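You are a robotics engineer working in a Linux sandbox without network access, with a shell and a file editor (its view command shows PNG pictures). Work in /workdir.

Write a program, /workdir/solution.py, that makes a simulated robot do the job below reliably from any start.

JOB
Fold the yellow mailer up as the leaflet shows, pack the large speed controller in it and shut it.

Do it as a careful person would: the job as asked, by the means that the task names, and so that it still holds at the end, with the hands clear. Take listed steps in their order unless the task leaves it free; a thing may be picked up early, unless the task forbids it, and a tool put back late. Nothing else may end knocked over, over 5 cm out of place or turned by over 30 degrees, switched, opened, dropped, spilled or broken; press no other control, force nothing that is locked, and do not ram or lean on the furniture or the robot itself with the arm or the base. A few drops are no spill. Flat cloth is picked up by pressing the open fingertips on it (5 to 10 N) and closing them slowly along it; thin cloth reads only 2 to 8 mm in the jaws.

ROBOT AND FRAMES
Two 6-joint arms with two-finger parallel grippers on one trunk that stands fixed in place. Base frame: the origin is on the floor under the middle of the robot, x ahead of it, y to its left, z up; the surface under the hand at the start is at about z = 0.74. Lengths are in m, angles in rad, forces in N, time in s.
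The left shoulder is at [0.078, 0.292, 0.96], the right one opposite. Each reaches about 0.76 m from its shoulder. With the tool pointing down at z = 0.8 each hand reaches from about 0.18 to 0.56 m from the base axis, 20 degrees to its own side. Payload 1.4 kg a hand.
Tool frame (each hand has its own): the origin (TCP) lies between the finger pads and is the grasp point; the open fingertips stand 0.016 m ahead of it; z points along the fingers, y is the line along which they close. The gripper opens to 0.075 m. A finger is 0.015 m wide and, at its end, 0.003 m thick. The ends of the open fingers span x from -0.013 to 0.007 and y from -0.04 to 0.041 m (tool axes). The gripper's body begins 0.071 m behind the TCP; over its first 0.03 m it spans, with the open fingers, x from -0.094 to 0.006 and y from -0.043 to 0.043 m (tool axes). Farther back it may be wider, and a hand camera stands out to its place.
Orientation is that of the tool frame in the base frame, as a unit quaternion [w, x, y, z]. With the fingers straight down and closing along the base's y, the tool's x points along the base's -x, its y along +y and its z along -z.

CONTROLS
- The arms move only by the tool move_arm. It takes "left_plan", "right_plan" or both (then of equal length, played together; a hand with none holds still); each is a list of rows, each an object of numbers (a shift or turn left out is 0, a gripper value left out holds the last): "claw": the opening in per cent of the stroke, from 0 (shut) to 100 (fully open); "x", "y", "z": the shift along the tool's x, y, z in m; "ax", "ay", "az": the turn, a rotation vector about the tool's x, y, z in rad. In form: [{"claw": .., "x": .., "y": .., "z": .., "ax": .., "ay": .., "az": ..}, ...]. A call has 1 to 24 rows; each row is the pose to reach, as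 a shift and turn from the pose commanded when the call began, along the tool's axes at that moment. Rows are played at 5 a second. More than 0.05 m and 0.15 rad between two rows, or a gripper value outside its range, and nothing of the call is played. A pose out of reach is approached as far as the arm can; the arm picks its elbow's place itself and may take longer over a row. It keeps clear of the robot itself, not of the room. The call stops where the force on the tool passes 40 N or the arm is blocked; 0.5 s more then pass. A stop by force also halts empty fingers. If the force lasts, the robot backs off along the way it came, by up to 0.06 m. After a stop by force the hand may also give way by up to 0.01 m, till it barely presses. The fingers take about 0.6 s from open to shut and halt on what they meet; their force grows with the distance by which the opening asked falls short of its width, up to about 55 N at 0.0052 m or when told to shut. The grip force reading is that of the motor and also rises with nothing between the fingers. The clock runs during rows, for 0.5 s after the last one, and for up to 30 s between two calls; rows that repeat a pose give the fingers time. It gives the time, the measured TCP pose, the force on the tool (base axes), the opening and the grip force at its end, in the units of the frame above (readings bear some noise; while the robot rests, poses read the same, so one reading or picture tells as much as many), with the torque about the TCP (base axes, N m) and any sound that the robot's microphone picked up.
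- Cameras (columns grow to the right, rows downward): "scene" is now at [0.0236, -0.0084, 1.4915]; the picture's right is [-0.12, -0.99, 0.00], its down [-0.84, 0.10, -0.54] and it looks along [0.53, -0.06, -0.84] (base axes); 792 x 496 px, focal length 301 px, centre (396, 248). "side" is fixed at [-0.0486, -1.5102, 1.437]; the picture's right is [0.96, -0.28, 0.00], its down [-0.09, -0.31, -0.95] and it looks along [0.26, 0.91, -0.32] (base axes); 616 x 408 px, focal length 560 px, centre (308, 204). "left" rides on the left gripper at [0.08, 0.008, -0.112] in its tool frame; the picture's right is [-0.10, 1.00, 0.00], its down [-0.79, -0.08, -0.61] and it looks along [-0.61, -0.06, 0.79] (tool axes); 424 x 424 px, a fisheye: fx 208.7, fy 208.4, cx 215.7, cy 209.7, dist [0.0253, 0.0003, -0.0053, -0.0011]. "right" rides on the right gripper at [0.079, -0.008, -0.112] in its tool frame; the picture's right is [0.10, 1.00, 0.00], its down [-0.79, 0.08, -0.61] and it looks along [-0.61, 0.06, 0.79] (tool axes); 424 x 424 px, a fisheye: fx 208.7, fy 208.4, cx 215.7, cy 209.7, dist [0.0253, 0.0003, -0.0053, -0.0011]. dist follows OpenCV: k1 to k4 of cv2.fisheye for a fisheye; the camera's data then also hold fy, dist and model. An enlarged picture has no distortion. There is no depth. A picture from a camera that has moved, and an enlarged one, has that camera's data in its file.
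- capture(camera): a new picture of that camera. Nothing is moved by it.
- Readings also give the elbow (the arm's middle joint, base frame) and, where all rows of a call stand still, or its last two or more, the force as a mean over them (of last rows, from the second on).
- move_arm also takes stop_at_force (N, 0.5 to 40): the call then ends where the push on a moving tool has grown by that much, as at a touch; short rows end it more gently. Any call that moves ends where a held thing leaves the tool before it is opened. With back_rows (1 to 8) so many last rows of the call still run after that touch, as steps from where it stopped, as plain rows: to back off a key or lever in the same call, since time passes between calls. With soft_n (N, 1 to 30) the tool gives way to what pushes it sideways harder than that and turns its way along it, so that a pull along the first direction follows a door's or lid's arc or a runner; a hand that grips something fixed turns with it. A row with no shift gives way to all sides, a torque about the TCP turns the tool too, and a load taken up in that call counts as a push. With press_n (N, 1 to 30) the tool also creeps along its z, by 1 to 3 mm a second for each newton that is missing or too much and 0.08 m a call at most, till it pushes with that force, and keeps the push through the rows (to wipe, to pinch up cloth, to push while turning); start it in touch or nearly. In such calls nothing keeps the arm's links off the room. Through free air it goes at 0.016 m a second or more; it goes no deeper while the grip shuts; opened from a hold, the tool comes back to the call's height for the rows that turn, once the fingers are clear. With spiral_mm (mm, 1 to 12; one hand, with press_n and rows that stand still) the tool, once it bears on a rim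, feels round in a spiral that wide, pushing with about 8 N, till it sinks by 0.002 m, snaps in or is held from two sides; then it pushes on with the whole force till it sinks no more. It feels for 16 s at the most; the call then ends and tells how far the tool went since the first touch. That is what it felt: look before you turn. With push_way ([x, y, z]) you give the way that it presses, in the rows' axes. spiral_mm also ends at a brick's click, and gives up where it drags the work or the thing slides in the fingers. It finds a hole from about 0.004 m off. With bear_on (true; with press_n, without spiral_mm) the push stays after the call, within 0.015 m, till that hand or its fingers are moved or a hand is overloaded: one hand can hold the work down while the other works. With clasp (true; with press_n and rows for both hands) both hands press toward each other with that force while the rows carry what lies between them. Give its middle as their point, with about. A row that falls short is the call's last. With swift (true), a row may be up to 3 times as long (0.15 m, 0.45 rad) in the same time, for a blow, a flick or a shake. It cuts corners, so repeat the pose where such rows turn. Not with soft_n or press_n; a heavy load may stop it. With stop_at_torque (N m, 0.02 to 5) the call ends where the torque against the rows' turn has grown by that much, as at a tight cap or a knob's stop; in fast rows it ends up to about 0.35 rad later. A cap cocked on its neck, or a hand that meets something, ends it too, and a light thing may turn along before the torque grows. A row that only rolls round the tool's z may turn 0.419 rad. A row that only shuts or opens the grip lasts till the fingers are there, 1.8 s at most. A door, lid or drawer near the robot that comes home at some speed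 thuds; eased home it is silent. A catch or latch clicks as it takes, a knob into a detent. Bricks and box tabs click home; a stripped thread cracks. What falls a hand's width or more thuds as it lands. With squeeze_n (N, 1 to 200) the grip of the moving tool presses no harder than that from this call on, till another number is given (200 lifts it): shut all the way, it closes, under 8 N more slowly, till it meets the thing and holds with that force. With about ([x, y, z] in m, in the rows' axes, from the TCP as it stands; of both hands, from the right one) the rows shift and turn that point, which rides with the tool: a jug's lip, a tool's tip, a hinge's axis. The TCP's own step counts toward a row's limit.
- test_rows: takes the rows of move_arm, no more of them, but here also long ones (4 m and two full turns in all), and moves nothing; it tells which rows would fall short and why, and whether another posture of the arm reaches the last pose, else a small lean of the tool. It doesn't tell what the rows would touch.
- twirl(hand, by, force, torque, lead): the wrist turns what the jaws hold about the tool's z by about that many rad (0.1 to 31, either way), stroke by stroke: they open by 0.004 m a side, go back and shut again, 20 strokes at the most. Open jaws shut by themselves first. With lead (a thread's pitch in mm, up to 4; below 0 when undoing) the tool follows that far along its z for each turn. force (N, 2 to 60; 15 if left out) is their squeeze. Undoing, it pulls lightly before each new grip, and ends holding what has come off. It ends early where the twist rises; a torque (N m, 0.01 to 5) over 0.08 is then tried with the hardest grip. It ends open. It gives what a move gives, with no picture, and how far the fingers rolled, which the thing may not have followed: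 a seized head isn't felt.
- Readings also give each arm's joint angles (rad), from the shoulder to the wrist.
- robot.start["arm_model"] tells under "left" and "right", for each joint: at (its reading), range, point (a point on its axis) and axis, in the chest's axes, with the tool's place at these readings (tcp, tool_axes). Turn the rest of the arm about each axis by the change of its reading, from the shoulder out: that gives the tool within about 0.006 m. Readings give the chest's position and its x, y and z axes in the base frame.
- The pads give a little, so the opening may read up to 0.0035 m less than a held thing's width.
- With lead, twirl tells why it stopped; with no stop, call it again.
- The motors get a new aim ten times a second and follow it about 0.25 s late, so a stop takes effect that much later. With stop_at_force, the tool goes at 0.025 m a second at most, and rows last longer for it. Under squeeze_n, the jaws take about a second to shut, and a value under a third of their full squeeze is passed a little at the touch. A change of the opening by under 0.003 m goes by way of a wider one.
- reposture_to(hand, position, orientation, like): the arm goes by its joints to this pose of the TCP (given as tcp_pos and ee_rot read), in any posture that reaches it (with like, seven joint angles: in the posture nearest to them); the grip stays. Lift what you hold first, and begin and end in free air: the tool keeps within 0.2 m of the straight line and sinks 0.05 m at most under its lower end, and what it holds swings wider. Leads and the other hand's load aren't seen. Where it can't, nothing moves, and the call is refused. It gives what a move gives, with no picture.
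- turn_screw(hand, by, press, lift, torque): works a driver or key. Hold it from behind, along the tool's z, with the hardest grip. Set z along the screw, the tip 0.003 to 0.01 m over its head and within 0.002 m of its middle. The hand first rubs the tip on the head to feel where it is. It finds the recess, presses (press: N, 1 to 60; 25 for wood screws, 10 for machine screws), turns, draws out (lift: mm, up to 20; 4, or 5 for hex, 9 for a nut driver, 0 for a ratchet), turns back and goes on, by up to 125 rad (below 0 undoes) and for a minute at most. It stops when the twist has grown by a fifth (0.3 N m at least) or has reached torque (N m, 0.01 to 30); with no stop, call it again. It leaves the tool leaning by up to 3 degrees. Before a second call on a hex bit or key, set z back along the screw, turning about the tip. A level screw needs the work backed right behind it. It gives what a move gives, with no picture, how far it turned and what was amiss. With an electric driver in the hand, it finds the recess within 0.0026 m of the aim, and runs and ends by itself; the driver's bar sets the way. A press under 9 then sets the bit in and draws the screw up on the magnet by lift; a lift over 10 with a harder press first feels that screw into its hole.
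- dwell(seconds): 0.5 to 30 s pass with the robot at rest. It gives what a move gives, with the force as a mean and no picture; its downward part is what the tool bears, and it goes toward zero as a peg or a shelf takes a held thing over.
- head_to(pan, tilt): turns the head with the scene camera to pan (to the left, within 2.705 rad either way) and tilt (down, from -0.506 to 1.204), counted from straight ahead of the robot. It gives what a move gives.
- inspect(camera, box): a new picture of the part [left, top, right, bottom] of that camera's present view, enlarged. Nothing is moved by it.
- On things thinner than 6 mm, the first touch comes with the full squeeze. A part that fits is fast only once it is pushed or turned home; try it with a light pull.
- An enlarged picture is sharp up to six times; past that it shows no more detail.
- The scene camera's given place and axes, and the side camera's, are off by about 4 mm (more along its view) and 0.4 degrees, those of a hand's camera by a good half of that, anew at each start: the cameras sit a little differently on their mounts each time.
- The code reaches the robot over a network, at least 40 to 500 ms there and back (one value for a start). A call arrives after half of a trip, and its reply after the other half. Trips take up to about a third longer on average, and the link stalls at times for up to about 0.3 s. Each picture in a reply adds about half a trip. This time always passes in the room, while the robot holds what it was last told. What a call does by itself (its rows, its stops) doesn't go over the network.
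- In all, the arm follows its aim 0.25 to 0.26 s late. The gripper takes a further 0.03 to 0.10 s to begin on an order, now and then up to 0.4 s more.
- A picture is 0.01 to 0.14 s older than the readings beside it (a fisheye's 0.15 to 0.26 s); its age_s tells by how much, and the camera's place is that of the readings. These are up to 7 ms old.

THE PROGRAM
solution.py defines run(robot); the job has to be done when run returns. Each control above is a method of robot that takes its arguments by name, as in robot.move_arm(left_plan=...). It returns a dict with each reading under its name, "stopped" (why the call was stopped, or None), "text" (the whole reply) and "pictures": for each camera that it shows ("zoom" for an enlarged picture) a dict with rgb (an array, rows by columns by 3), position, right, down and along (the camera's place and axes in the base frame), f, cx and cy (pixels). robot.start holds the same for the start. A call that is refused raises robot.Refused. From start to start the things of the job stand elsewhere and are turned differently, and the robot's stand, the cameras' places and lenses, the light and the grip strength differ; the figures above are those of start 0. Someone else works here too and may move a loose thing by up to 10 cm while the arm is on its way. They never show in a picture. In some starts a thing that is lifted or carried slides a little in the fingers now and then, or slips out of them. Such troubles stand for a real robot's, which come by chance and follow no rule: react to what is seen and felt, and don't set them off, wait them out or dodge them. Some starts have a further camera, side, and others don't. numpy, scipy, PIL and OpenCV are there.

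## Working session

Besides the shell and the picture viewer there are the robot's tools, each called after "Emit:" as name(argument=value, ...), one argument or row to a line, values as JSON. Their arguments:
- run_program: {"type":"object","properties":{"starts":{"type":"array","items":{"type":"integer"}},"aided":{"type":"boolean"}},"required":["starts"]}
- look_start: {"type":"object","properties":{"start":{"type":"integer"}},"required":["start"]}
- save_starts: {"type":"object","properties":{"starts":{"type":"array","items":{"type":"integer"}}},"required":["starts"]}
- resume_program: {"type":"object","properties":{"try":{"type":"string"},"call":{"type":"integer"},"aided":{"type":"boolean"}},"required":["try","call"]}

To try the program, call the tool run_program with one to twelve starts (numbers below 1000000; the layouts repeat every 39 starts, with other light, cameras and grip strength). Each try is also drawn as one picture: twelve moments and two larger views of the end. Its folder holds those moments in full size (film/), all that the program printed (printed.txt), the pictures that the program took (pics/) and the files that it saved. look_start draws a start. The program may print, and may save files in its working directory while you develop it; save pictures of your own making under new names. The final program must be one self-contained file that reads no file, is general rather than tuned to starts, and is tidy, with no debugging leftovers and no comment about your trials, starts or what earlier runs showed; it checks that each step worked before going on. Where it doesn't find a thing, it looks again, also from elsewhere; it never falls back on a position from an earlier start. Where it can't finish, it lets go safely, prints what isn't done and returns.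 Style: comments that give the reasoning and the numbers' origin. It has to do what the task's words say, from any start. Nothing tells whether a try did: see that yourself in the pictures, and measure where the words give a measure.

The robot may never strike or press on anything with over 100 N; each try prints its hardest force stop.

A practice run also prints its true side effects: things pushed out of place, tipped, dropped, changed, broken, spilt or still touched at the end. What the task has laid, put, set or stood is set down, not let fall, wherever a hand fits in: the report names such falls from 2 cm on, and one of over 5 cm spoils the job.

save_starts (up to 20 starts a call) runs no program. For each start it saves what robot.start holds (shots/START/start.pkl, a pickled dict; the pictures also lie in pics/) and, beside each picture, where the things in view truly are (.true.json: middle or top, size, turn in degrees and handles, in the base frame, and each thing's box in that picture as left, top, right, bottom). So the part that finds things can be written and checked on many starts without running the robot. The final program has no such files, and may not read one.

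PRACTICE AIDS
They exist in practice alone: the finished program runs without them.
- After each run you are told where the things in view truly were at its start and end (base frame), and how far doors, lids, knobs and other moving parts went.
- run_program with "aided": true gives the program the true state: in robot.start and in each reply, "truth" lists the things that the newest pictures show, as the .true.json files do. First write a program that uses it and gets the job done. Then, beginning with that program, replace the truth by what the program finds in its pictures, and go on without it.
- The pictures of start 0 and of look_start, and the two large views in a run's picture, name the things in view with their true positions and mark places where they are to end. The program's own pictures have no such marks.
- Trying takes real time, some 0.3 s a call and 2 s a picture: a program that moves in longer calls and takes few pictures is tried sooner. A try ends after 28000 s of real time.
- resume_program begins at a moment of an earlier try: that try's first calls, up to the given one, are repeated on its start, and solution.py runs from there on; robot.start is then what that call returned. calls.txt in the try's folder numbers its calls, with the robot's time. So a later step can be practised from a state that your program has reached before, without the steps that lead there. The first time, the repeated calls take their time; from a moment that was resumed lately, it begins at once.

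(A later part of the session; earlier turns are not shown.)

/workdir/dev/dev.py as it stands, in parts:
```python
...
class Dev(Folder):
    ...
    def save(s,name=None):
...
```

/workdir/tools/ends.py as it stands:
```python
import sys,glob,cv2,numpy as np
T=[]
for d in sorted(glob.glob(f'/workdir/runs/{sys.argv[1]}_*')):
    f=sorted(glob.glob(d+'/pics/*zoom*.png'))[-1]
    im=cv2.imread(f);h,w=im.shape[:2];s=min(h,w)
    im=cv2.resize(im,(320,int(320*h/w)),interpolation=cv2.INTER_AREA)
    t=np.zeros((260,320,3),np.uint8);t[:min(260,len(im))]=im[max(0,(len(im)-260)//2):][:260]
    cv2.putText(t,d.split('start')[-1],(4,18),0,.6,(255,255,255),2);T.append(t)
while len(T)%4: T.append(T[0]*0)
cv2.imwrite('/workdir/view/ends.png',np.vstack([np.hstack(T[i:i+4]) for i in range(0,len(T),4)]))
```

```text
truly, parts that move: yellow mailer left outer wall turns from 90 (shut) to 0 (open) degrees: -0 at the start, -1.4 to 90.5 on the way, 89.5 at the end; yellow mailer left wall top turns from 90 (shut) to 0 (open) degrees: -0 at the start, -3 to 99.2 on the way, 85.6 at the end; yellow mailer left back ear turns from 90 (shut) to 0 (open) degrees: 0 at the start, -51 to 155.3 on the way, 89.4 at the end; yellow mailer left front ear turns from 90 (shut) to 0 (open) degrees: -0 at the start, -29.5 to 150.5 on the way, 89.4 at the end; yellow mailer back wall turns from 90 (shut) to 0 (open) degrees: -0 at the start, -0 to 154.4 on the way, 91.4 at the end; yellow mailer left inner wall turns from 90 (shut) to 0 (open) degrees: -0 at the start, -0 to 108.2 on the way, 93.6 at the end; yellow mailer front wall turns from 90 (shut) to 0 (open) degrees: 0 at the start, 0 to 147.3 on the way, 89.1 at the end; yellow mailer right inner wall turns from 90 (shut) to 0 (open) degrees: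 -0 at the start, -0 to 109 on the way, 93.8 at the end
The mailer is folded, the speed controller is in it and the lid is shut.

start 265: the program ran to its end; ended at 1124 s after 485 calls; force stops 0; side effects: none; picture: runs/114_start265/film.png
truly, at the start (base frame, m): yellow mailer middle [0.402, 0.069, 0.741], turned -73.0 degrees; large speed controller middle [0.542, -0.067, 0.758], turned 134.0 degrees; yellow mailer inside top [0.406, 0.07, 0.743], turned -73.0 degrees; yellow mailer right front ear middle [0.359, -0.051, 0.741], turned to -0.0 degrees (shut 90.0, open 0.0); red plug middle [0.362, -0.251, 0.746], turned 0.0 degrees; yellow mailer left front ear middle [0.299, 0.145, 0.741], turned to -0.0 degrees (shut 90.0, open 0.0); yellow mailer right inner wall middle [0.451, -0.092, 0.741], turned to -0.0 degrees (shut 90.0, open 0.0); yellow mailer right wall top middle [0.443, -0.065, 0.741], turned to -0.0 degrees (shut 90.0, open 0.0); yellow mailer right outer wall middle [0.434, -0.036, 0.741], turned to -0.0 degrees (shut 90.0, open 0.0); yellow mailer left wall top middle [0.362, 0.203, 0.741], turned to -0.0 degrees (shut 90.0, open 0.0); orange plug middle [0.417, -0.249, 0.746], turned 0.0 degrees; yellow mailer left outer wall middle [0.37, 0.174, 0.741], turned to -0.0 degrees (shut 90.0, open 0.0); yellow mailer left inner wall middle [0.353, 0.231, 0.741], turned to -0.0 degrees (shut 90.0, open 0.0); yellow mailer front wall middle [0.328, 0.047, 0.741], turned to 0.0 degrees (shut 90.0, open 0.0); blue plug middle [0.472, -0.249, 0.746], turned 0.0 degrees; yellow mailer left back ear middle [0.446, 0.189, 0.741], turned to 0.0 degrees (shut 90.0, open 0.0)
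truly, at the end (base frame, m): yellow mailer middle [0.403, 0.061, 0.741], turned -82.0 degrees; large speed controller middle [0.404, 0.06, 0.761], turned 96.0 degrees; yellow mailer inside top [0.406, 0.061, 0.743], turned -82.0 degrees; red lead middle [0.365, -0.365, 0.743]; red plug middle [0.362, -0.479, 0.746], turned 180.0 degrees; orange lead middle [0.42, -0.365, 0.743]; red plug middle [0.362, -0.251, 0.746], turned 0.0 degrees; orange plug middle [0.417, -0.481, 0.746], turned 180.0 degrees; orange plug middle [0.417, -0.249, 0.746], turned 0.0 degrees; blue lead middle [0.475, -0.365, 0.743]; yellow mailer left wall top middle [0.392, 0.14, 0.795], turned to 85.4 degrees (shut 90.0, open 0.0); blue plug middle [0.472, -0.481, 0.746], turned 180.0 degrees; yellow mailer left front ear middle [0.362, 0.136, 0.767], turned to 89.4 degrees (shut 90.0, open 0.0); yellow mailer left outer wall middle [0.391, 0.143, 0.768], turned to 89.5 degrees (shut 90.0, open 0.0); blue plug middle [0.472, -0.249, 0.746], turned 0.0 degrees; yellow mailer left inner wall middle [0.392, 0.136, 0.769], turned to 93.8 degrees (shut 90.0, open 0.0)
truly, parts that move: yellow mailer right front ear turns from 90 (shut) to 0 (open) degrees: -0 at the start, -28.4 to 150.9 on the way, 89.4 at the end; yellow mailer left front ear turns from 90 (shut) to 0 (open) degrees: -0 at the start, -28.4 to 150.5 on the way, 89.4 at the end; yellow mailer right inner wall turns from 90 (shut) to 0 (open) degrees: -0 at the start, -0 to 108.1 on the way, 93.8 at the end; yellow mailer right wall top turns from 90 (shut) to 0 (open) degrees: -0 at the start, -3.6 to 99 on the way, 85.4 at the end; yellow mailer right outer wall turns from 90 (shut) to 0 (open) degrees: -0 at the start, -1.5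 to 90.5 on the way, 89.5 at the end; yellow mailer left wall top turns from 90 (shut) to 0 (open) degrees: -0 at the start, -2.9 to 98.8 on the way, 85.4 at the end; yellow mailer left outer wall turns from 90 (shut) to 0 (open) degrees: -0 at the start, -1.3 to 90.5 on the way, 89.5 at the end; yellow mailer left inner wall turns from 90 (shut) to 0 (open) degrees: -0 at the start, -0 to 108.7 on the way, 93.8 at the end
The mailer is folded, the speed controller is in it and the lid is shut.

start 268: the program ran to its end; ended at 1178 s after 475 calls; force stops 0; side effects: none; picture: runs/114_start268/film.png
truly, at the start (base frame, m): yellow mailer middle [0.444, 0.002, 0.741], turned -111.0 degrees; large speed controller middle [0.657, -0.182, 0.758], turned 132.0 degrees; yellow mailer inside top [0.448, 0.001, 0.743], turned -111.0 degrees; yellow mailer right inner wall middle [0.385, -0.156, 0.741], turned to -0.0 degrees (shut 90.0, open 0.0); yellow mailer right front ear middle [0.337, -0.067, 0.741], turned to -0.0 degrees (shut 90.0, open 0.0); yellow mailer right wall top middle [0.395, -0.129, 0.741], turned to -0.0 degrees (shut 90.0, open 0.0); yellow mailer right outer wall middle [0.406, -0.101, 0.741], turned to -0.0 degrees (shut 90.0, open 0.0); yellow mailer front wall middle [0.372, 0.029, 0.741], turned to 0.0 degrees (shut 90.0, open 0.0); yellow mailer left front ear middle [0.408, 0.125, 0.741], turned to -0.0 degrees (shut 90.0, open 0.0); red plug middle [0.362, -0.351, 0.746], turned 0.0 degrees; yellow mailer right back ear middle [0.48, -0.12, 0.741], turned to 0.0 degrees (shut 90.0, open 0.0); orange plug middle [0.417, -0.349, 0.746], turned 0.0 degrees; yellow mailer left outer wall middle [0.483, 0.105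, 0.741], turned to -0.0 degrees (shut 90.0, open 0.0); blue plug middle [0.472, -0.349, 0.746], turned 0.0 degrees; yellow mailer left wall top middle [0.493, 0.133, 0.741], turned to -0.0 degrees (shut 90.0, open 0.0); yellow mailer back wall middle [0.518, -0.025, 0.741], turned to -0.0 degrees (shut 90.0, open 0.0)
truly, at the end (base frame, m): yellow mailer middle [0.408, 0.068, 0.741], turned -83.0 degrees; large speed controller middle [0.421, 0.068, 0.761], turned 99.0 degrees; yellow mailer inside top [0.412, 0.069, 0.743], turned -83.0 degrees; red plug middle [0.362, -0.351, 0.746], turned 0.0 degrees; red lead middle [0.365, -0.465, 0.743]; orange plug middle [0.417, -0.349, 0.746], turned 0.0 degrees; orange lead middle [0.42, -0.465, 0.743]; blue plug middle [0.472, -0.349, 0.746], turned 0.0 degrees; yellow mailer left wall top middle [0.398, 0.148, 0.795], turned to 85.4 degrees (shut 90.0, open 0.0); red plug middle [0.362, -0.579, 0.746], turned 180.0 degrees; blue lead middle [0.475, -0.465, 0.743]; yellow mailer left front ear middle [0.367, 0.144, 0.768], turned to 89.4 degrees (shut 90.0, open 0.0); yellow mailer left outer wall middle [0.397, 0.151, 0.768], turned to 89.5 degrees (shut 90.0, open 0.0); yellow mailer left inner wall middle [0.398, 0.144, 0.769], turned to 93.8 degrees (shut 90.0, open 0.0); yellow mailer left lid wing middle [0.399, 0.138, 0.773], turned to 94.1 degrees (shut 90.0, open 0.0); orange plug middle [0.417, -0.581, 0.746], turned 180.0 degrees
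truly, parts that move: yellow mailer right inner wall turns from 90 (shut) to 0 (open) degrees: -0 at the start, -0 to 109.6 on the way, 94.1 at the end; yellow mailer right front ear turns from 90 (shut) to 0 (open) degrees: -0 at the start, -27.9 to 151.9 on the way, 89.4 at the end; yellow mailer right wall top turns from 90 (shut) to 0 (open) degrees: -0 at the start, -3.7 to 99 on the way, 85.1 at the end; yellow mailer right outer wall turns from 90 (shut) to 0 (open) degrees: -0 at the start, -1.6 to 90.5 on the way, 89.5 at the end; yellow mailer front wall turns from 90 (shut) to 0 (open) degrees: 0 at the start, 0 to 146.9 on the way, 87.2 at the end; yellow mailer left front ear turns from 90 (shut) to 0 (open) degrees: -0 at the start, -27.9 to 151.3 on the way, 89.4 at the end; yellow mailer right back ear turns from 90 (shut) to 0 (open) degrees: 0 at the start, -42.9 to 155.6 on the way, 89.4 at the end; yellow mailer left outer wall turns from 90 (shut) to 0 (open) degrees: -0 at the start, -1.6 to 90.5 on the way, 89.5 at the end
The mailer is folded, the speed controller is in it and the lid is shut.

start 304: the program ran to its end; ended at 1272 s after 472 calls; force stops 0; side effects: none; picture: runs/114_start304/film.png
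truly, at the start (base frame, m): yellow mailer middle [0.402, 0.069, 0.741], turned -73.0 degrees; large speed controller middle [0.542, -0.067, 0.758], turned 134.0 degrees; yellow mailer inside top [0.406, 0.07, 0.743], turned -73.0 degrees; yellow mailer left inner wall middle [0.353, 0.231, 0.741], turned to -0.0 degrees (shut 90.0, open 0.0); yellow mailer left wall top middle [0.361, 0.203, 0.741], turned to -0.0 degrees (shut 90.0, open 0.0); yellow mailer left outer wall middle [0.37, 0.175, 0.741], turned to -0.0 degrees (shut 90.0, open 0.0); yellow mailer left front ear middle [0.299, 0.145, 0.741], turned to -0.0 degrees (shut 90.0, open 0.0); yellow mailer left back ear middle [0.446, 0.189, 0.741], turned to 0.0 degrees (shut 90.0, open 0.0); red plug middle [0.362, -0.479, 0.746], turned -180.0 degrees; yellow mailer front wall middle [0.328, 0.047, 0.741], turned to 0.0 degrees (shut 90.0, open 0.0); red lead middle [0.365, -0.365, 0.743]; yellow mailer back wall middle [0.477, 0.092, 0.741], turned to -0.0 degrees (shut 90.0, open 0.0); yellow mailer left lid wing middle [0.524, 0.202, 0.741], turned to 0.0 degrees (shut 90.0, open 0.0); orange plug middle [0.417, -0.481, 0.746], turned -180.0 degrees; orange lead middle [0.42, -0.365, 0.743]; yellow mailer lid middle [0.55, 0.114, 0.741], turned to -0.0 degrees (shut 90.0, open 0.0)
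truly, at the end (base frame, m): yellow mailer middle [0.399, 0.063, 0.741], turned -82.0 degrees; large speed controller middle [0.404, 0.062, 0.761], turned 98.0 degrees; yellow mailer inside top [0.403, 0.064, 0.743], turned -82.0 degrees; red lead middle [0.365, -0.365, 0.743]; red plug middle [0.362, -0.479, 0.746], turned -180.0 degrees; orange lead middle [0.42, -0.365, 0.743]; red plug middle [0.362, -0.251, 0.746], turned 0.0 degrees; orange plug middle [0.417, -0.481, 0.746], turned -180.0 degrees; orange plug middle [0.417, -0.248, 0.746], turned 0.0 degrees; blue lead middle [0.475, -0.365, 0.743]; yellow mailer left wall top middle [0.388, 0.143, 0.795], turned to 85.5 degrees (shut 90.0, open 0.0); blue plug middle [0.472, -0.481, 0.746], turned -180.0 degrees; blue plug middle [0.472, -0.248, 0.746], turned 0.0 degrees; yellow mailer left front ear middle [0.358, 0.138, 0.768], turned to 89.4 degrees (shut 90.0, open 0.0); yellow mailer left outer wall middle [0.388, 0.146, 0.768], turned to 89.5 degrees (shut 90.0, open 0.0); yellow mailer left inner wall middle [0.389, 0.139, 0.769], turned to 93.7 degrees (shut 90.0, open 0.0)
truly, parts that move: yellow mailer left inner wall turns from 90 (shut) to 0 (open) degrees: -0 at the start, -0.1 to 108.9 on the way, 93.7 at the end; yellow mailer left wall top turns from 90 (shut) to 0 (open) degrees: -0 at the start, -3.3 to 98.7 on the way, 85.5 at the end; yellow mailer left outer wall turns from 90 (shut) to 0 (open) degrees: -0 at the start, -1.6 to 90.5 on the way, 89.5 at the end; yellow mailer left front ear turns from 90 (shut) to 0 (open) degrees: -0 at the start, -27.9 to 153.4 on the way, 89.4 at the end; yellow mailer left back ear turns from 90 (shut) to 0 (open) degrees: 0 at the start, -25.9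 to 152.5 on the way, 89.4 at the end; yellow mailer front wall turns from 90 (shut) to 0 (open) degrees: 0 at the start, 0 to 146.8 on the way, 87.2 at the end; yellow mailer back wall turns from 90 (shut) to 0 (open) degrees: -0 at the start, -0 to 147.3 on the way, 91.4 at the end; yellow mailer left lid wing turns from 90 (shut) to 0 (open) degrees: 0 at the start, 0 to 166.6 on the way, 94 at the end
The mailer is folded, the speed controller is in it and the lid is shut.

start 307: the program ran to its end; ended at 1171 s after 493 calls; force stops 0; side effects: none; picture: runs/114_start307/film.png
truly, at the start (base frame, m): yellow mailer middle [0.444, 0.002, 0.741], turned -111.0 degrees; large speed controller middle [0.657, -0.182, 0.758], turned 132.0 degrees; yellow mailer inside top [0.448, 0.001, 0.743], turned -111.0 degrees; yellow mailer left front ear middle [0.408, 0.125, 0.741], turned to -0.0 degrees (shut 90.0, open 0.0); yellow mailer front wall middle [0.372, 0.029, 0.741], turned to 0.0 degrees (shut 90.0, open 0.0); yellow mailer left outer wall middle [0.483, 0.105, 0.741], turned to -0.0 degrees (shut 90.0, open 0.0); yellow mailer left wall top middle [0.493, 0.133, 0.741], turned to -0.0 degrees (shut 90.0, open 0.0); yellow mailer right front ear middle [0.337, -0.067, 0.741], turned to -0.0 degrees (shut 90.0, open 0.0); yellow mailer left inner wall middle [0.504, 0.16, 0.741], turned to -0.0 degrees (shut 90.0, open 0.0); yellow mailer right inner wall middle [0.385, -0.156, 0.741], turned to -0.0 degrees (shut 90.0, open 0.0); yellow mailer right wall top middle [0.395, -0.129, 0.741], turned to -0.0 degrees (shut 90.0, open 0.0); yellow mailer right outer wall middle [0.406, -0.101, 0.741], turned to -0.0 degrees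 (shut 90.0, open 0.0); yellow mailer left back ear middle [0.552, 0.071, 0.741], turned to 0.0 degrees (shut 90.0, open 0.0); yellow mailer back wall middle [0.518, -0.025, 0.741], turned to -0.0 degrees (shut 90.0, open 0.0); red plug middle [0.362, -0.351, 0.746], turned 0.0 degrees; yellow mailer right back ear middle [0.48, -0.12, 0.741], turned to 0.0 degrees (shut 90.0, open 0.0)
truly, at the end (base frame, m): yellow mailer middle [0.405, 0.064, 0.741], turned -85.0 degrees; large speed controller middle [0.408, 0.063, 0.761], turned 94.0 degrees; yellow mailer inside top [0.409, 0.064, 0.743], turned -85.0 degrees; red plug middle [0.362, -0.351, 0.746], turned 0.0 degrees; red lead middle [0.365, -0.465, 0.743]; orange plug middle [0.417, -0.349, 0.746], turned 0.0 degrees; orange lead middle [0.42, -0.465, 0.743]; blue plug middle [0.472, -0.349, 0.746], turned 0.0 degrees; red plug middle [0.362, -0.579, 0.746], turned 180.0 degrees; blue lead middle [0.475, -0.465, 0.743]; yellow mailer left wall top middle [0.397, 0.144, 0.795], turned to 85.3 degrees (shut 90.0, open 0.0); yellow mailer left front ear middle [0.368, 0.141, 0.767], turned to 89.4 degrees (shut 90.0, open 0.0); yellow mailer left outer wall middle [0.397, 0.147, 0.768], turned to 89.5 degrees (shut 90.0, open 0.0); orange plug middle [0.417, -0.581, 0.746], turned 180.0 degrees; yellow mailer left inner wall middle [0.398, 0.14, 0.769], turned to 93.9 degrees (shut 90.0, open 0.0); yellow mailer left lid wing middle [0.399, 0.134, 0.773], turned to 94.5 degrees (shut 90.0, open 0.0)
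truly, parts that move: yellow mailer left front ear turns from 90 (shut) to 0 (open) degrees: -0 at the start, -34.2 to 154.9 on the way, 89.4 at the end; yellow mailer front wall turns from 90 (shut) to 0 (open) degrees: 0 at the start, 0 to 148.3 on the way, 89.2 at the end; yellow mailer left outer wall turns from 90 (shut) to 0 (open) degrees: -0 at the start, -1.3 to 90.5 on the way, 89.5 at the end; yellow mailer left wall top turns from 90 (shut) to 0 (open) degrees: -0 at the start, -2.9 to 99.1 on the way, 85.3 at the end; yellow mailer right front ear turns from 90 (shut) to 0 (open) degrees: -0 at the start, -34.2 to 147.6 on the way, 89.4 at the end; yellow mailer left inner wall turns from 90 (shut) to 0 (open) degrees: -0 at the start, -0 to 108.3 on the way, 93.9 at the end; yellow mailer right inner wall turns from 90 (shut) to 0 (open) degrees: -0 at the start, -0.1 to 102.7 on the way, 93.4 at the end; yellow mailer right wall top turns from 90 (shut) to 0 (open) degrees: -0 at the start, -3.8 to 98.4 on the way, 85.8 at the end
The mailer is folded, the speed controller is in it and the lid is shut.

start 411: the program ran to its end; ended at 1226 s after 518 calls; force stops 0; side effects: none; picture: runs/114_start411/film.png
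truly, at the start (base frame, m): yellow mailer middle [0.463, 0.128, 0.741], turned -42.0 degrees; large speed controller middle [0.537, -0.059, 0.758], turned -162.0 degrees; yellow mailer inside top [0.465, 0.131, 0.743], turned -42.0 degrees; yellow mailer left inner wall middle [0.337, 0.241, 0.741], turned to -0.0 degrees (shut 90.0, open 0.0); yellow mailer left wall top middle [0.359, 0.222, 0.741], turned to -0.0 degrees (shut 90.0, open 0.0); yellow mailer left outer wall middle [0.381, 0.202, 0.741], turned to -0.0 degrees (shut 90.0, open 0.0); yellow mailer left front ear middle [0.335, 0.139, 0.741], turned to -0.0 degrees (shut 90.0, open 0.0); yellow mailer left back ear middle [0.438, 0.253, 0.741], turned to 0.0 degrees (shut 90.0, open 0.0); yellow mailer left lid wing middle [0.499, 0.304, 0.741], turned to 0.0 degrees (shut 90.0, open 0.0); yellow mailer front wall middle [0.411, 0.07, 0.741], turned to 0.0 degrees (shut 90.0, open 0.0); yellow mailer back wall middle [0.515, 0.186, 0.741], turned to -0.0 degrees (shut 90.0, open 0.0); yellow mailer right front ear middle [0.487, 0.003, 0.741], turned to -0.0 degrees (shut 90.0, open 0.0); yellow mailer lid middle [0.566, 0.243, 0.741], turned to -0.0 degrees (shut 90.0, open 0.0); red plug middle [0.312, -0.351, 0.746], turned 0.0 degrees; orange plug middle [0.367, -0.348, 0.746], turned 0.0 degrees; blue plug middle [0.422, -0.348, 0.746], turned 0.0 degrees
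truly, at the end (base frame, m): yellow mailer middle [0.393, 0.064, 0.741], turned -83.0 degrees; large speed controller middle [0.403, 0.064, 0.761], turned -171.0 degrees; yellow mailer inside top [0.397, 0.064, 0.743], turned -83.0 degrees; red plug middle [0.312, -0.351, 0.746], turned 0.0 degrees; orange plug middle [0.367, -0.348, 0.746], turned 0.0 degrees; red lead middle [0.315, -0.465, 0.743]; orange lead middle [0.37, -0.465, 0.743]; blue plug middle [0.422, -0.348, 0.746], turned 0.0 degrees; blue lead middle [0.425, -0.465, 0.743]; red plug middle [0.312, -0.579, 0.746], turned -180.0 degrees; yellow mailer left wall top middle [0.384, 0.143, 0.795], turned to 85.1 degrees (shut 90.0, open 0.0); orange plug middle [0.367, -0.581, 0.746], turned -180.0 degrees; yellow mailer left front ear middle [0.354, 0.14, 0.767], turned to 89.4 degrees (shut 90.0, open 0.0); yellow mailer left outer wall middle [0.383, 0.147, 0.768], turned to 89.5 degrees (shut 90.0, open 0.0); yellow mailer left inner wall middle [0.384, 0.14, 0.769], turned to 94.1 degrees (shut 90.0, open 0.0); yellow mailer left lid wing middle [0.385, 0.134, 0.773], turned to 93.7 degrees (shut 90.0, open 0.0)
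truly, parts that move: yellow mailer left inner wall turns from 90 (shut) to 0 (open) degrees: -0 at the start, -0.1 to 108.9 on the way, 94.1 at the end; yellow mailer left wall top turns from 90 (shut) to 0 (open) degrees: -0 at the start, -3.1 to 98.1 on the way, 85.1 at the end; yellow mailer left outer wall turns from 90 (shut) to 0 (open) degrees: -0 at the start, -1.5 to 90.5 on the way, 89.5 at the end; yellow mailer left front ear turns from 90 (shut) to 0 (open) degrees: -0 at the start, -24.3 to 149.6 on the way, 89.4 at the end; yellow mailer left back ear turns from 90 (shut) to 0 (open) degrees: 0 at the start, -23.8 to 154.5 on the way, 89.4 at the end; yellow mailer left lid wing turns from 90 (shut) to 0 (open) degrees: 0 at the start, 0 to 165.4 on the way, 93.7 at the end; yellow mailer front wall turns from 90 (shut) to 0 (open) degrees: 0 at the start, 0 to 145 on the way, 89 at the end; yellow mailer back wall turns from 90 (shut) to 0 (open) degrees: -0 at the start, -0 to 146.6 on the way, 91.4 at the end
The mailer is folded, the speed controller is in it and the lid is shut.

start 528: the program ran to its end; ended at 1368 s after 531 calls; force stops 1, the hardest at 40 N; side effects: none; picture: runs/114_start528/film.png
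truly, at the start (base frame, m): yellow mailer middle [0.463, 0.128, 0.741], turned -42.0 degrees; large speed controller middle [0.537, -0.059, 0.758], turned -162.0 degrees; yellow mailer inside top [0.465, 0.131, 0.743], turned -42.0 degrees; yellow mailer left front ear middle [0.335, 0.139, 0.741], turned to -0.0 degrees (shut 90.0, open 0.0); red lead middle [0.315, -0.465, 0.743]; yellow mailer left inner wall middle [0.337, 0.241, 0.741], turned to -0.0 degrees (shut 90.0, open 0.0); yellow mailer left wall top middle [0.359, 0.222, 0.741], turned to -0.0 degrees (shut 90.0, open 0.0); red plug middle [0.312, -0.351, 0.746], turned 0.0 degrees; yellow mailer left outer wall middle [0.381, 0.202, 0.741], turned to -0.0 degrees (shut 90.0, open 0.0); orange lead middle [0.37, -0.465, 0.743]; orange plug middle [0.367, -0.348, 0.746], turned 0.0 degrees; blue lead middle [0.425, -0.465, 0.743]; blue plug middle [0.422, -0.348, 0.746], turned 0.0 degrees; yellow mailer front wall middle [0.411, 0.07, 0.741], turned to 0.0 degrees (shut 90.0, open 0.0); yellow mailer left back ear middle [0.438, 0.253, 0.741], turned to 0.0 degrees (shut 90.0, open 0.0); red plug middle [0.312, -0.579, 0.746], turned -180.0 degrees
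truly, at the end (base frame, m): yellow mailer middle [0.39, 0.057, 0.741], turned -82.0 degrees; large speed controller middle [0.397, 0.055, 0.761], turned -172.0 degrees; yellow mailer inside top [0.394, 0.057, 0.743], turned -82.0 degrees; red plug middle [0.312, -0.351, 0.746], turned 0.0 degrees; orange plug middle [0.367, -0.348, 0.746], turned 0.0 degrees; red lead middle [0.315, -0.465, 0.743]; orange lead middle [0.37, -0.465, 0.743]; blue plug middle [0.422, -0.348, 0.746], turned 0.0 degrees; blue lead middle [0.425, -0.465, 0.743]; red plug middle [0.312, -0.579, 0.746], turned -180.0 degrees; orange plug middle [0.367, -0.581, 0.746], turned -180.0 degrees; yellow mailer left wall top middle [0.378, 0.136, 0.795], turned to 85.5 degrees (shut 90.0, open 0.0); yellow mailer left front ear middle [0.349, 0.131, 0.767], turned to 89.4 degrees (shut 90.0, open 0.0); yellow mailer left outer wall middle [0.378, 0.139, 0.768], turned to 89.5 degrees (shut 90.0, open 0.0); yellow mailer left inner wall middle [0.379, 0.132, 0.769], turned to 93.7 degrees (shut 90.0, open 0.0); blue plug middle [0.422, -0.581, 0.746], turned -180.0 degrees
truly, parts that move: yellow mailer left front ear turns from 90 (shut) to 0 (open) degrees: -0 at the start, -27.9 to 152.2 on the way, 89.4 at the end; yellow mailer left inner wall turns from 90 (shut) to 0 (open) degrees: -0 at the start, -0.1 to 108.8 on the way, 93.7 at the end; yellow mailer left wall top turns from 90 (shut) to 0 (open) degrees: -0 at the start, -3.1 to 99.1 on the way, 85.5 at the end; yellow mailer left outer wall turns from 90 (shut) to 0 (open) degrees: -0 at the start, -1.5 to 90.5 on the way, 89.5 at the end; yellow mailer front wall turns from 90 (shut) to 0 (open) degrees: 0 at the start, 0 to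 146.7 on the way, 89 at the end; yellow mailer left back ear turns from 90 (shut) to 0 (open) degrees: 0 at the start, -26.6 to 153.7 on the way, 89.4 at the end; yellow mailer left lid wing turns from 90 (shut) to 0 (open) degrees: 0 at the start, 0 to 165.7 on the way, 94.7 at the end; yellow mailer back wall turns from 90 (shut) to 0 (open) degrees: -0 at the start, -0 to 147.6 on the way, 91.4 at the end
The mailer is folded, the speed controller is in it and the lid is shut.

start 645: the program ran to its end; ended at 1379 s after 588 calls; force stops 0; side effects: none; picture: runs/114_start645/film.png
truly, at the start (base frame, m): yellow mailer middle [0.463, 0.128, 0.741], turned -42.0 degrees; large speed controller middle [0.537, -0.059, 0.758], turned -162.0 degrees; yellow mailer inside top [0.465, 0.131, 0.743], turned -42.0 degrees; yellow mailer left front ear middle [0.335, 0.139, 0.741], turned to -0.0 degrees (shut 90.0, open 0.0); yellow mailer left inner wall middle [0.337, 0.241, 0.741], turned to -0.0 degrees (shut 90.0, open 0.0); yellow mailer left wall top middle [0.359, 0.222, 0.741], turned to -0.0 degrees (shut 90.0, open 0.0); yellow mailer left outer wall middle [0.381, 0.202, 0.741], turned to -0.0 degrees (shut 90.0, open 0.0); yellow mailer right front ear middle [0.487, 0.003, 0.741], turned to -0.0 degrees (shut 90.0, open 0.0); yellow mailer front wall middle [0.411, 0.07, 0.741], turned to 0.0 degrees (shut 90.0, open 0.0); yellow mailer left back ear middle [0.438, 0.253, 0.741], turned to 0.0 degrees (shut 90.0, open 0.0); red plug middle [0.312, -0.351, 0.746], turned 0.0 degrees; orange plug middle [0.367, -0.348, 0.746], turned 0.0 degrees; blue plug middle [0.422, -0.348, 0.746], turned 0.0 degrees; yellow mailer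 back wall middle [0.515, 0.186, 0.741], turned to -0.0 degrees (shut 90.0, open 0.0); yellow mailer left lid wing middle [0.499, 0.304, 0.741], turned to 0.0 degrees (shut 90.0, open 0.0); yellow mailer right outer wall middle [0.544, 0.054, 0.741], turned to -0.0 degrees (shut 90.0, open 0.0)
truly, at the end (base frame, m): yellow mailer middle [0.362, 0.057, 0.741], turned -75.0 degrees; large speed controller middle [0.371, 0.057, 0.761], turned -164.0 degrees; yellow mailer inside top [0.365, 0.058, 0.743], turned -75.0 degrees; red plug middle [0.312, -0.351, 0.746], turned 0.0 degrees; red lead middle [0.315, -0.465, 0.743]; orange plug middle [0.367, -0.348, 0.746], turned 0.0 degrees; orange lead middle [0.37, -0.465, 0.743]; blue plug middle [0.422, -0.348, 0.746], turned 0.0 degrees; blue lead middle [0.425, -0.465, 0.743]; red plug middle [0.312, -0.579, 0.746], turned -180.0 degrees; yellow mailer left wall top middle [0.341, 0.134, 0.795], turned to 85.6 degrees (shut 90.0, open 0.0); orange plug middle [0.367, -0.581, 0.746], turned -180.0 degrees; yellow mailer left outer wall middle [0.34, 0.137, 0.768], turned to 89.5 degrees (shut 90.0, open 0.0); yellow mailer left front ear middle [0.312, 0.126, 0.767], turned to 89.4 degrees (shut 90.0, open 0.0); yellow mailer left inner wall middle [0.342, 0.13, 0.769], turned to 93.6 degrees (shut 90.0, open 0.0); yellow mailer left back ear middle [0.369, 0.141, 0.766], turned to 89.4 degrees (shut 90.0, open 0.0)
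truly, parts that move: yellow mailer left front ear turns from 90 (shut) to 0 (open) degrees: -0 at the start, -19.6 to 147.8 on the way, 89.4 at the end; yellow mailer left inner wall turns from 90 (shut) to 0 (open) degrees: -0 at the start, -0 to 102.8 on the way, 93.6 at the end; yellow mailer left wall top turns from 90 (shut) to 0 (open) degrees: -0 at the start, -3 to 98.2 on the way, 85.6 at the end; yellow mailer left outer wall turns from 90 (shut) to 0 (open) degrees: -0 at the start, -1.5 to 90.5 on the way, 89.5 at the end; yellow mailer right front ear turns from 90 (shut) to 0 (open) degrees: -0 at the start, -19.6 to 149.9 on the way, 89.4 at the end; yellow mailer front wall turns from 90 (shut) to 0 (open) degrees: 0 at the start, 0 to 143.3 on the way, 88.6 at the end; yellow mailer left back ear turns from 90 (shut) to 0 (open) degrees: 0 at the start, -26.6 to 155.1 on the way, 89.4 at the end; yellow mailer back wall turns from 90 (shut) to 0 (open) degrees: -0 at the start, -0 to 147.5 on the way, 91.4 at the end
The mailer is folded, the speed controller is in it and the lid is shut.

start 762: the program ran to its end; ended at 1398 s after 503 calls; force stops 0; side effects: none; picture: runs/114_start762/film.png
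truly, at the start (base frame, m): yellow mailer middle [0.463, 0.128, 0.741], turned -42.0 degrees; large speed controller middle [0.537, -0.059, 0.758], turned -162.0 degrees; yellow mailer inside top [0.465, 0.131, 0.743], turned -42.0 degrees; red lead middle [0.315, -0.465, 0.743]; red plug middle [0.312, -0.351, 0.746], turned 0.0 degrees; orange lead middle [0.37, -0.465, 0.743]; orange plug middle [0.367, -0.348, 0.746], turned 0.0 degrees; yellow mailer left front ear middle [0.335, 0.139, 0.741], turned to -0.0 degrees (shut 90.0, open 0.0); blue lead middle [0.425, -0.465, 0.743]; blue plug middle [0.422, -0.348, 0.746], turned 0.0 degrees; yellow mailer left wall top middle [0.359, 0.222, 0.741], turned to -0.0 degrees (shut 90.0, open 0.0); yellow mailer left inner wall middle [0.337, 0.241, 0.741], turned to -0.0 degrees (shut 90.0, open 0.0); yellow mailer left outer wall middle [0.381, 0.202, 0.741], turned to -0.0 degrees (shut 90.0, open 0.0); red plug middle [0.312, -0.579, 0.746], turned -180.0 degrees; orange plug middle [0.367, -0.581, 0.746], turned -180.0 degrees; yellow mailer front wall middle [0.411, 0.07, 0.741], turned to 0.0 degrees (shut 90.0, open 0.0)
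truly, at the end (base frame, m): yellow mailer middle [0.397, 0.064, 0.741], turned -84.0 degrees; large speed controller middle [0.405, 0.07, 0.761], turned -173.0 degrees; yellow mailer inside top [0.401, 0.065, 0.743], turned -84.0 degrees; red plug middle [0.312, -0.351, 0.746], turned 0.0 degrees; red lead middle [0.315, -0.465, 0.743]; orange plug middle [0.367, -0.348, 0.746], turned 0.0 degrees; orange lead middle [0.37, -0.465, 0.743]; blue plug middle [0.422, -0.348, 0.746], turned 0.0 degrees; blue lead middle [0.425, -0.465, 0.743]; red plug middle [0.312, -0.579, 0.746], turned -180.0 degrees; yellow mailer left wall top middle [0.389, 0.144, 0.795], turned to 85.3 degrees (shut 90.0, open 0.0); orange plug middle [0.367, -0.581, 0.746], turned -180.0 degrees; yellow mailer left front ear middle [0.36, 0.141, 0.767], turned to 89.4 degrees (shut 90.0, open 0.0); yellow mailer left outer wall middle [0.389, 0.148, 0.768], turned to 89.5 degrees (shut 90.0, open 0.0); yellow mailer left inner wall middle [0.389, 0.14, 0.769], turned to 93.9 degrees (shut 90.0, open 0.0); yellow mailer left lid wing middle [0.39, 0.134, 0.774], turned to 94.8 degrees (shut 90.0, open 0.0)
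truly, parts that move: yellow mailer left front ear turns from 90 (shut) to 0 (open) degrees: -0 at the start, -30.8 to 152.3 on the way, 89.4 at the end; yellow mailer left wall top turns from 90 (shut) to 0 (open) degrees: -0 at the start, -3.2 to 98.2 on the way, 85.3 at the end; yellow mailer left inner wall turns from 90 (shut) to 0 (open) degrees: -0 at the start, -0 to 108.9 on the way, 93.9 at the end; yellow mailer left outer wall turns from 90 (shut) to 0 (open) degrees: -0 at the start, -1.5 to 90.5 on the way, 89.5 at the end; yellow mailer front wall turns from 90 (shut) to 0 (open) degrees: 0 at the start, 0 to 147.5 on the way, 89 at the end; yellow mailer left back ear turns from 90 (shut) to 0 (open) degrees: 0 at the start, -25.1 to 151.7 on the way, 89.4 at the end; yellow mailer left lid wing turns from 90 (shut) to 0 (open) degrees: 0 at the start, 0 to 164.3 on the way, 94.8 at the end; yellow mailer back wall turns from 90 (shut) to 0 (open) degrees: -0 at the start, -0 to 147 on the way, 91.4 at the end
The mailer is folded, the speed controller is in it and the lid is shut.

start 879: the program ran to its end; ended at 1335 s after 520 calls; force stops 1, the hardest at 40 N; side effects: none; picture: runs/114_start879/film.png
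truly, at the start (base frame, m): yellow mailer middle [0.463, 0.128, 0.741], turned -42.0 degrees; large speed controller middle [0.537, -0.059, 0.758], turned -162.0 degrees; yellow mailer inside top [0.465, 0.131, 0.743], turned -42.0 degrees; yellow mailer left inner wall middle [0.337, 0.241, 0.741], turned to -0.0 degrees (shut 90.0, open 0.0); yellow mailer left wall top middle [0.359, 0.221, 0.741], turned to -0.0 degrees (shut 90.0, open 0.0); yellow mailer left outer wall middle [0.381, 0.201, 0.741], turned to -0.0 degrees (shut 90.0, open 0.0); yellow mailer left front ear middle [0.335, 0.139, 0.741], turned to -0.0 degrees (shut 90.0, open 0.0); yellow mailer left back ear middle [0.438, 0.253, 0.741], turned to 0.0 degrees (shut 90.0, open 0.0); yellow mailer left lid wing middle [0.499, 0.304, 0.741], turned to 0.0 degrees (shut 90.0, open 0.0); yellow mailer front wall middle [0.411, 0.07, 0.741], turned to 0.0 degrees (shut 90.0, open 0.0); yellow mailer right front ear middle [0.487, 0.002, 0.741], turned to -0.0 degrees (shut 90.0, open 0.0); yellow mailer back wall middle [0.515, 0.186, 0.741], turned to -0.0 degrees (shut 90.0, open 0.0); red plug middle [0.312, -0.351, 0.746], turned 0.0 degrees; orange plug middle [0.367, -0.349, 0.746], turned 0.0 degrees; yellow mailer lid middle [0.566, 0.243, 0.741], turned to -0.0 degrees (shut 90.0, open 0.0); blue plug middle [0.422, -0.349, 0.746], turned 0.0 degrees
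truly, at the end (base frame, m): yellow mailer middle [0.39, 0.066, 0.741], turned -82.0 degrees; large speed controller middle [0.39, 0.064, 0.761], turned -170.0 degrees; yellow mailer inside top [0.394, 0.067, 0.743], turned -82.0 degrees; red plug middle [0.312, -0.351, 0.746], turned 0.0 degrees; orange plug middle [0.367, -0.349, 0.746], turned 0.0 degrees; red lead middle [0.315, -0.465, 0.743]; orange lead middle [0.37, -0.465, 0.743]; blue plug middle [0.422, -0.349, 0.746], turned 0.0 degrees; blue lead middle [0.425, -0.465, 0.743]; red plug middle [0.312, -0.579, 0.746], turned 180.0 degrees; yellow mailer left wall top middle [0.379, 0.146, 0.795], turned to 84.7 degrees (shut 90.0, open 0.0); orange plug middle [0.367, -0.581, 0.746], turned 180.0 degrees; yellow mailer left front ear middle [0.349, 0.142, 0.767], turned to 89.4 degrees (shut 90.0, open 0.0); yellow mailer left outer wall middle [0.379, 0.149, 0.768], turned to 89.5 degrees (shut 90.0, open 0.0); yellow mailer left inner wall middle [0.38, 0.142, 0.769], turned to 94.5 degrees (shut 90.0, open 0.0); yellow mailer left lid wing middle [0.381, 0.136, 0.774], turned to 93.4 degrees (shut 90.0, open 0.0)
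truly, parts that move: yellow mailer left inner wall turns from 90 (shut) to 0 (open) degrees: -0 at the start, -0 to 109.3 on the way, 94.5 at the end; yellow mailer left wall top turns from 90 (shut) to 0 (open) degrees: -0 at the start, -3.4 to 98.8 on the way, 84.7 at the end; yellow mailer left outer wall turns from 90 (shut) to 0 (open) degrees: -0 at the start, -1.7 to 90.5 on the way, 89.5 at the end; yellow mailer left front ear turns from 90 (shut) to 0 (open) degrees: -0 at the start, -26.7 to 151.4 on the way, 89.4 at the end; yellow mailer left back ear turns from 90 (shut) to 0 (open) degrees: 0 at the start, -32.4 to 153.8 on the way, 89.4 at the end; yellow mailer left lid wing turns from 90 (shut) to 0 (open) degrees: 0 at the start, 0 to 163.5 on the way, 93.4 at the end; yellow mailer front wall turns from 90 (shut) to 0 (open) degrees: 0 at the start, 0 to 145.9 on the way, 88.1 at the end; yellow mailer right front ear turns from 90 (shut) to 0 (open) degrees: -0 at the start, -26.7 to 153.4 on the way, 89.4 at the end
The mailer is folded, the speed controller is in it and the lid is shut.
```

View /workdir/runs/114_start232/film.png

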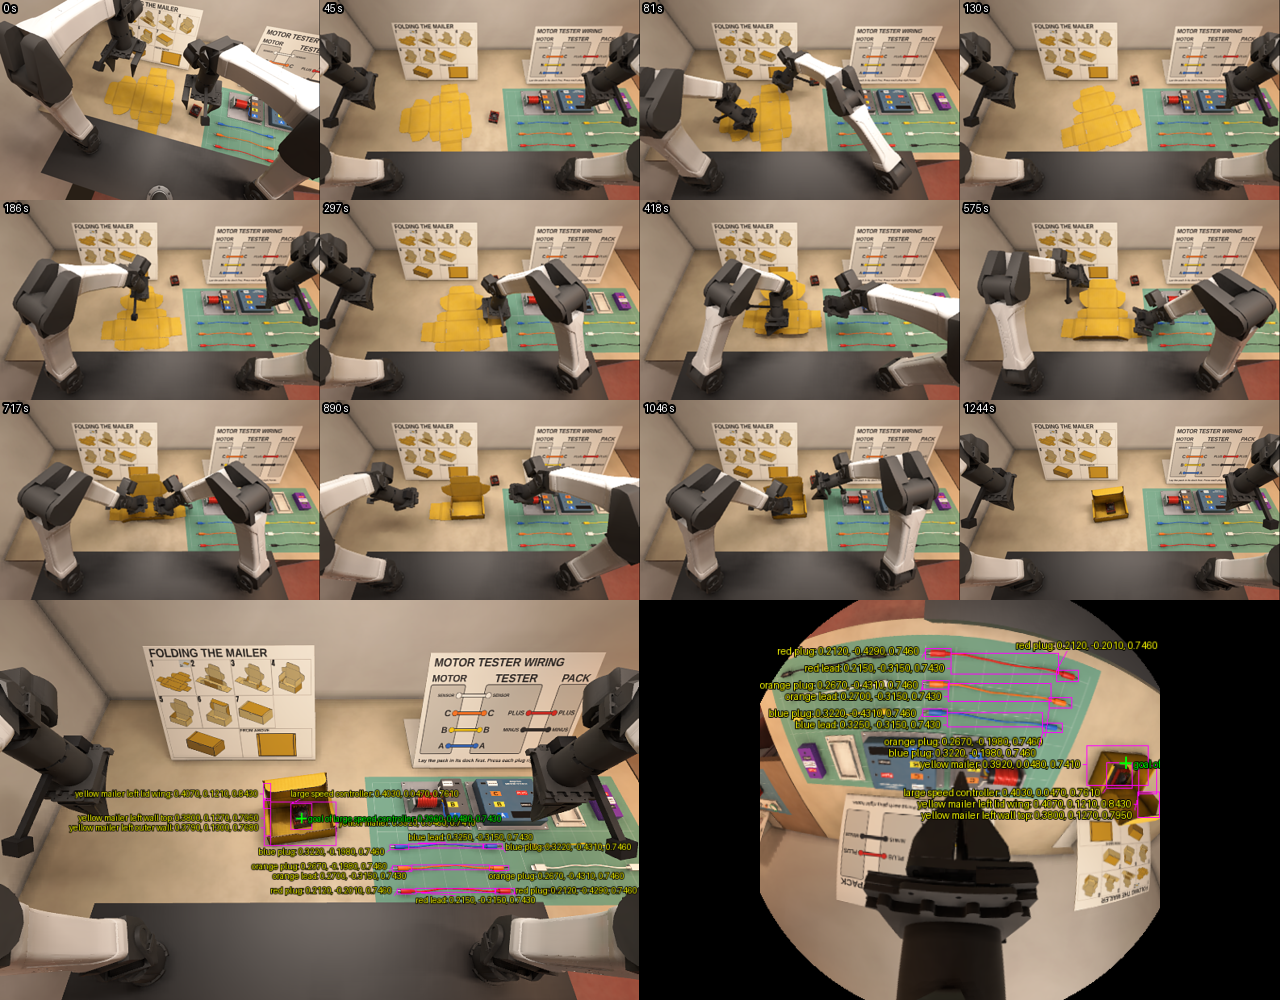

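```bash
cd /workdir && python3 tools/ends.py 114; cat runs/114_start232/printed.txt; ls runs/114_start232 runs/114_start232/film; ls runs/114_start232/pics | tail -30; tail -70 runs/114_start232/calls.txt | cut -c1-220
```

```text
The mailer is folded, the speed controller is in it and the lid is shut.
runs/114_start232:
calls.txt
film
film.png
pics
printed.txt
solution.py

runs/114_start232/film:
00_0s.png
01_45s.png
02_81s.png
03_130s.png
04_186s.png
05_297s.png
06_418s.png
07_575s.png
08_717s.png
09_890s.png
10_1046s.png
11_1244s.png
386_zoom.json
386_zoom.png
426_zoom.json
426_zoom.png
432_zoom.json
432_zoom.png
470_zoom.json
470_zoom.png
476_zoom.json
476_zoom.png
477_zoom.json
477_zoom.png
491_zoom.json
491_zoom.png
504_zoom.json
504_zoom.png
505_zoom.json
505_zoom.png
507_right.json
507_right.png
528_zoom.json
528_zoom.png
529_zoom.json
529_zoom.png
547_zoom.json
547_zoom.png
568_left.json
568_left.png
570_zoom.json
570_zoom.png
444 1076.2 s move_arm
445 1078.8 s dwell
446 1082.6 s move_arm
447 1085.7 s move_arm
448 1088.6 s move_arm
449 1088.8 s inspect
450 1090.5 s inspect
451 1095.1 s move_arm
452 1095.3 s capture
453 1097.4 s move_arm
454 1098.9 s move_arm
455 1100.4 s move_arm
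456 1101.8 s move_arm
457 1104.4 s move_arm
458 1106.2 s move_arm
459 1108.2 s move_arm
460 1111.7 s move_arm
461 1115.0 s move_arm
462 1116.5 s move_arm
463 1118.0 s move_arm
464 1119.5 s move_arm
465 1122.2 s move_arm
466 1124.5 s move_arm
467 1126.0 s move_arm
468 1127.1 s move_arm
469 1129.6 s move_arm
470 1132.9 s move_arm
471 1137.4 s move_arm
472 1137.6 s inspect
473 1138.3 s inspect
474 1142.6 s move_arm
475 1145.9 s move_arm
476 1147.4 s move_arm
477 1149.5 s move_arm
478 1152.4 s move_arm
479 1155.3 s move_arm
480 1158.6 s move_arm
481 1162.6 s move_arm
482 1165.3 s dwell
483 1167.8 s move_arm
484 1168.9 s move_arm
485 1171.2 s move_arm
486 1173.7 s move_arm
487 1176.0 s move_arm
488 1179.4 s move_arm
489 1183.5 s move_arm
490 1183.7 s inspect
491 1189.7 s move_arm
492 1193.0 s move_arm
493 1194.5 s move_arm
494 1196.0 s move_arm
495 1197.5 s move_arm
496 1199.6 s move_arm
497 1203.5 s move_arm
498 1206.5 s move_arm
499 1208.0 s move_arm
500 1210.1 s move_arm
501 1212.2 s move_arm
502 1215.4 s move_arm
503 1218.7 s move_arm
504 1221.2 s move_arm
505 1222.5 s move_arm
506 1225.8 s move_arm
507 1228.9 s move_arm
508 1233.3 s move_arm
509 1236.0 s move_arm
510 1236.2 s capture
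511 1239.0 s move_arm
512 1239.2 s inspect
513 1243.5 s move_arm
```

```bash
cd /workdir && python3 - <<'E'
from PIL import Image, ImageDraw
import glob
fs=['504_zoom','505_zoom','528_zoom','529_zoom','547_zoom','568_left','570_zoom']
W=Image.new('RGB',(1600,900))
for i,f in enumerate(fs):
    im=Image.open(f'runs/114_start232/pics/{f}.png').convert('RGB'); print(f,im.size)
    im.thumbnail((400,450)); ImageDraw.Draw(im).text((3,3),f,fill='white')
    W.paste(im,((i%4)*400,(i//4)*450))
W.save('view/a.png')
E
grep -n "^def \|^class \|^    def " src/50_steps.py src/60_run.py src/40_job.py src/30_mailer.py; cat src/60_run.py
```

```text
504_zoom (792, 496)
505_zoom (792, 496)
528_zoom (792, 496)
529_zoom (792, 496)
547_zoom (792, 496)
568_left (424, 424)
570_zoom (792, 496)
src/50_steps.py:10:def polar(hinge, out, radius, angle, off=0):
src/50_steps.py:15:def inward(out, angle):
src/50_steps.py:20:def back_hinge(angle):
src/50_steps.py:25:def back_axes(angle):
src/50_steps.py:30:def on_lid(lid, radius, off=0):
src/50_steps.py:35:def tilted(toward_robot, outward):
src/50_steps.py:40:class Folder(Mover):
src/50_steps.py:43:    def pry(self, h, hinge, out, length, bearing, rest=0, top=28, squeeze=15):
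src/50_steps.py:73:    def loosen(self, h):
src/50_steps.py:83:    def loosen_back(self):
src/50_steps.py:90:    def crease(self, h, hinge, out, R, aim, downward):
src/50_steps.py:110:    def see_wall(self, end, steepest=96):
src/50_steps.py:115:    def raise_front(self, station):
src/50_steps.py:148:    def behind_back(self, angle, radius=163, moment=200, slide=0):
src/50_steps.py:154:    def lift_back(self):
src/50_steps.py:176:    def fold_back(self):
src/50_steps.py:200:    def straighten_ear(self, h):
src/50_steps.py:214:    def poke_ear(self, h, end):
src/50_steps.py:243:    def fold_ears(self, h):
src/50_steps.py:262:    def square_wall(self, h, end, x=62):
src/50_steps.py:280:    def raise_side(self, h):
src/50_steps.py:298:    def roll_goal(self, h, angle):
src/50_steps.py:318:    def latch(self, h):
src/50_steps.py:340:    def fold_side(self, h):
src/50_steps.py:387:    def fold_wing(self, h):
src/50_steps.py:419:    def pack(self):
src/50_steps.py:446:    def way_behind(self):
src/50_steps.py:451:    def plant_backstop(self):
src/50_steps.py:459:    def clear_backstop(self):
src/50_steps.py:464:    def fold_flap(self):
src/50_steps.py:491:    def straddle(self, lid, flap, gap=48, inward_force=0, closing_force=0, off=0):
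src/50_steps.py:505:    def felt_lid(self):
src/50_steps.py:510:    def on_top(self, lid, radius=72, gap=50, tilt=0, down=0):
src/50_steps.py:514:    def tuck(self):
src/50_steps.py:556:    def seen_lid(self):
src/50_steps.py:573:    def shut(self):
src/50_steps.py:600:    def do_job(self):
src/60_run.py:3:def run(robot):
src/40_job.py:5:def hand(bearing, outward=0, backward=0):
src/40_job.py:15:def angles(name, low, high):
src/40_job.py:20:class Bench(Motion):
src/40_job.py:23:    def __init__(self, robot):
src/40_job.py:30:    def overview(self):
src/40_job.py:35:    def close_up(self, points, margin):
src/40_job.py:45:    def hand_picture(self, h):
src/40_job.py:50:    def spot_mailer(self):
src/40_job.py:55:    def find_blank(self):
src/40_job.py:66:    def find_controller(self):
src/40_job.py:82:    def see(self, *choices):
src/40_job.py:100:    def calibrate(self, h, count):
src/40_job.py:120:    def at(self, h, p, R, gap=0, push=(0, 0, 0), finger=None, place=None):
src/40_job.py:131:    def tips(self, h, finger=(0, 0, 0)):
src/40_job.py:138:    def beside(self, goal, shift):
src/40_job.py:142:    def park(self, *hands, aside=0.38):
src/40_job.py:147:    def ready(self, *hands):
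src/40_job.py:151:    def press(self, force, *goals, above=45, within=5):
src/40_job.py:159:    def lift(self, *hands, by=50):
src/40_job.py:165:    def work(self, speed, path, brace=0.6):
src/40_job.py:171:    def back_off(self):
src/40_job.py:194:    def ensure(self, what, done, step, look, tries=3):
src/40_job.py:231:class Mover(Bench):
src/40_job.py:234:    def reach_low(self, goal, room):
src/40_job.py:247:    def slide_path(self, h, places, longest):
src/40_job.py:280:    def slide_blank(self, route):
src/40_job.py:289:    def slide(self, paths, end):
src/40_job.py:308:    def grasps(self, place, leans, quarters=range(4)):
src/40_job.py:324:    def pick_controller(self, leans):
src/40_job.py:351:    def set_controller_down(self, goal):
src/40_job.py:361:    def clearance(self, route, stations):
src/40_job.py:367:    def clear_controller(self, route, stations):
src/40_job.py:397:    def survey(self):
src/40_job.py:409:    def stations(self):
src/40_job.py:426:    def lay_out(self, station, later):
src/40_job.py:453:    def shift(self, station):
src/30_mailer.py:5:def panel_table():
src/30_mailer.py:7:    def both_x(half):
src/30_mailer.py:10:    def both_y(half):
src/30_mailer.py:36:def panel_frames(angles):
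src/30_mailer.py:46:def panel_corners(folds):
src/30_mailer.py:52:def panel_map():
src/30_mailer.py:60:def edge_samples():
src/30_mailer.py:77:class MailerView:
src/30_mailer.py:80:    def __init__(self, picture, place, folds):
src/30_mailer.py:96:    def project(self, points):
src/30_mailer.py:99:    def card_before(self, points):
src/30_mailer.py:108:    def edges(self, reach):
src/30_mailer.py:138:    def unevenness(self):
src/30_mailer.py:159:    def score(self, reach):
src/30_mailer.py:164:    def share_found(self):
src/30_mailer.py:168:    def refined(self, doubts, reaches):
src/30_mailer.py:189:    def best_of(self, choices):
src/30_mailer.py:198:def fit_mailer(picture, place, folds, doubts, choices):


def run(robot):
    folder = Folder(robot)
    try:
        folder.do_job()
        print("The mailer is folded, the speed controller is in it and the lid is shut.")
    except (Failed, robot.Refused) as error:
        print(f"The mailer is not packed and shut: {error}.")
        with suppress(Failed, robot.Refused):
            folder.back_off()
```

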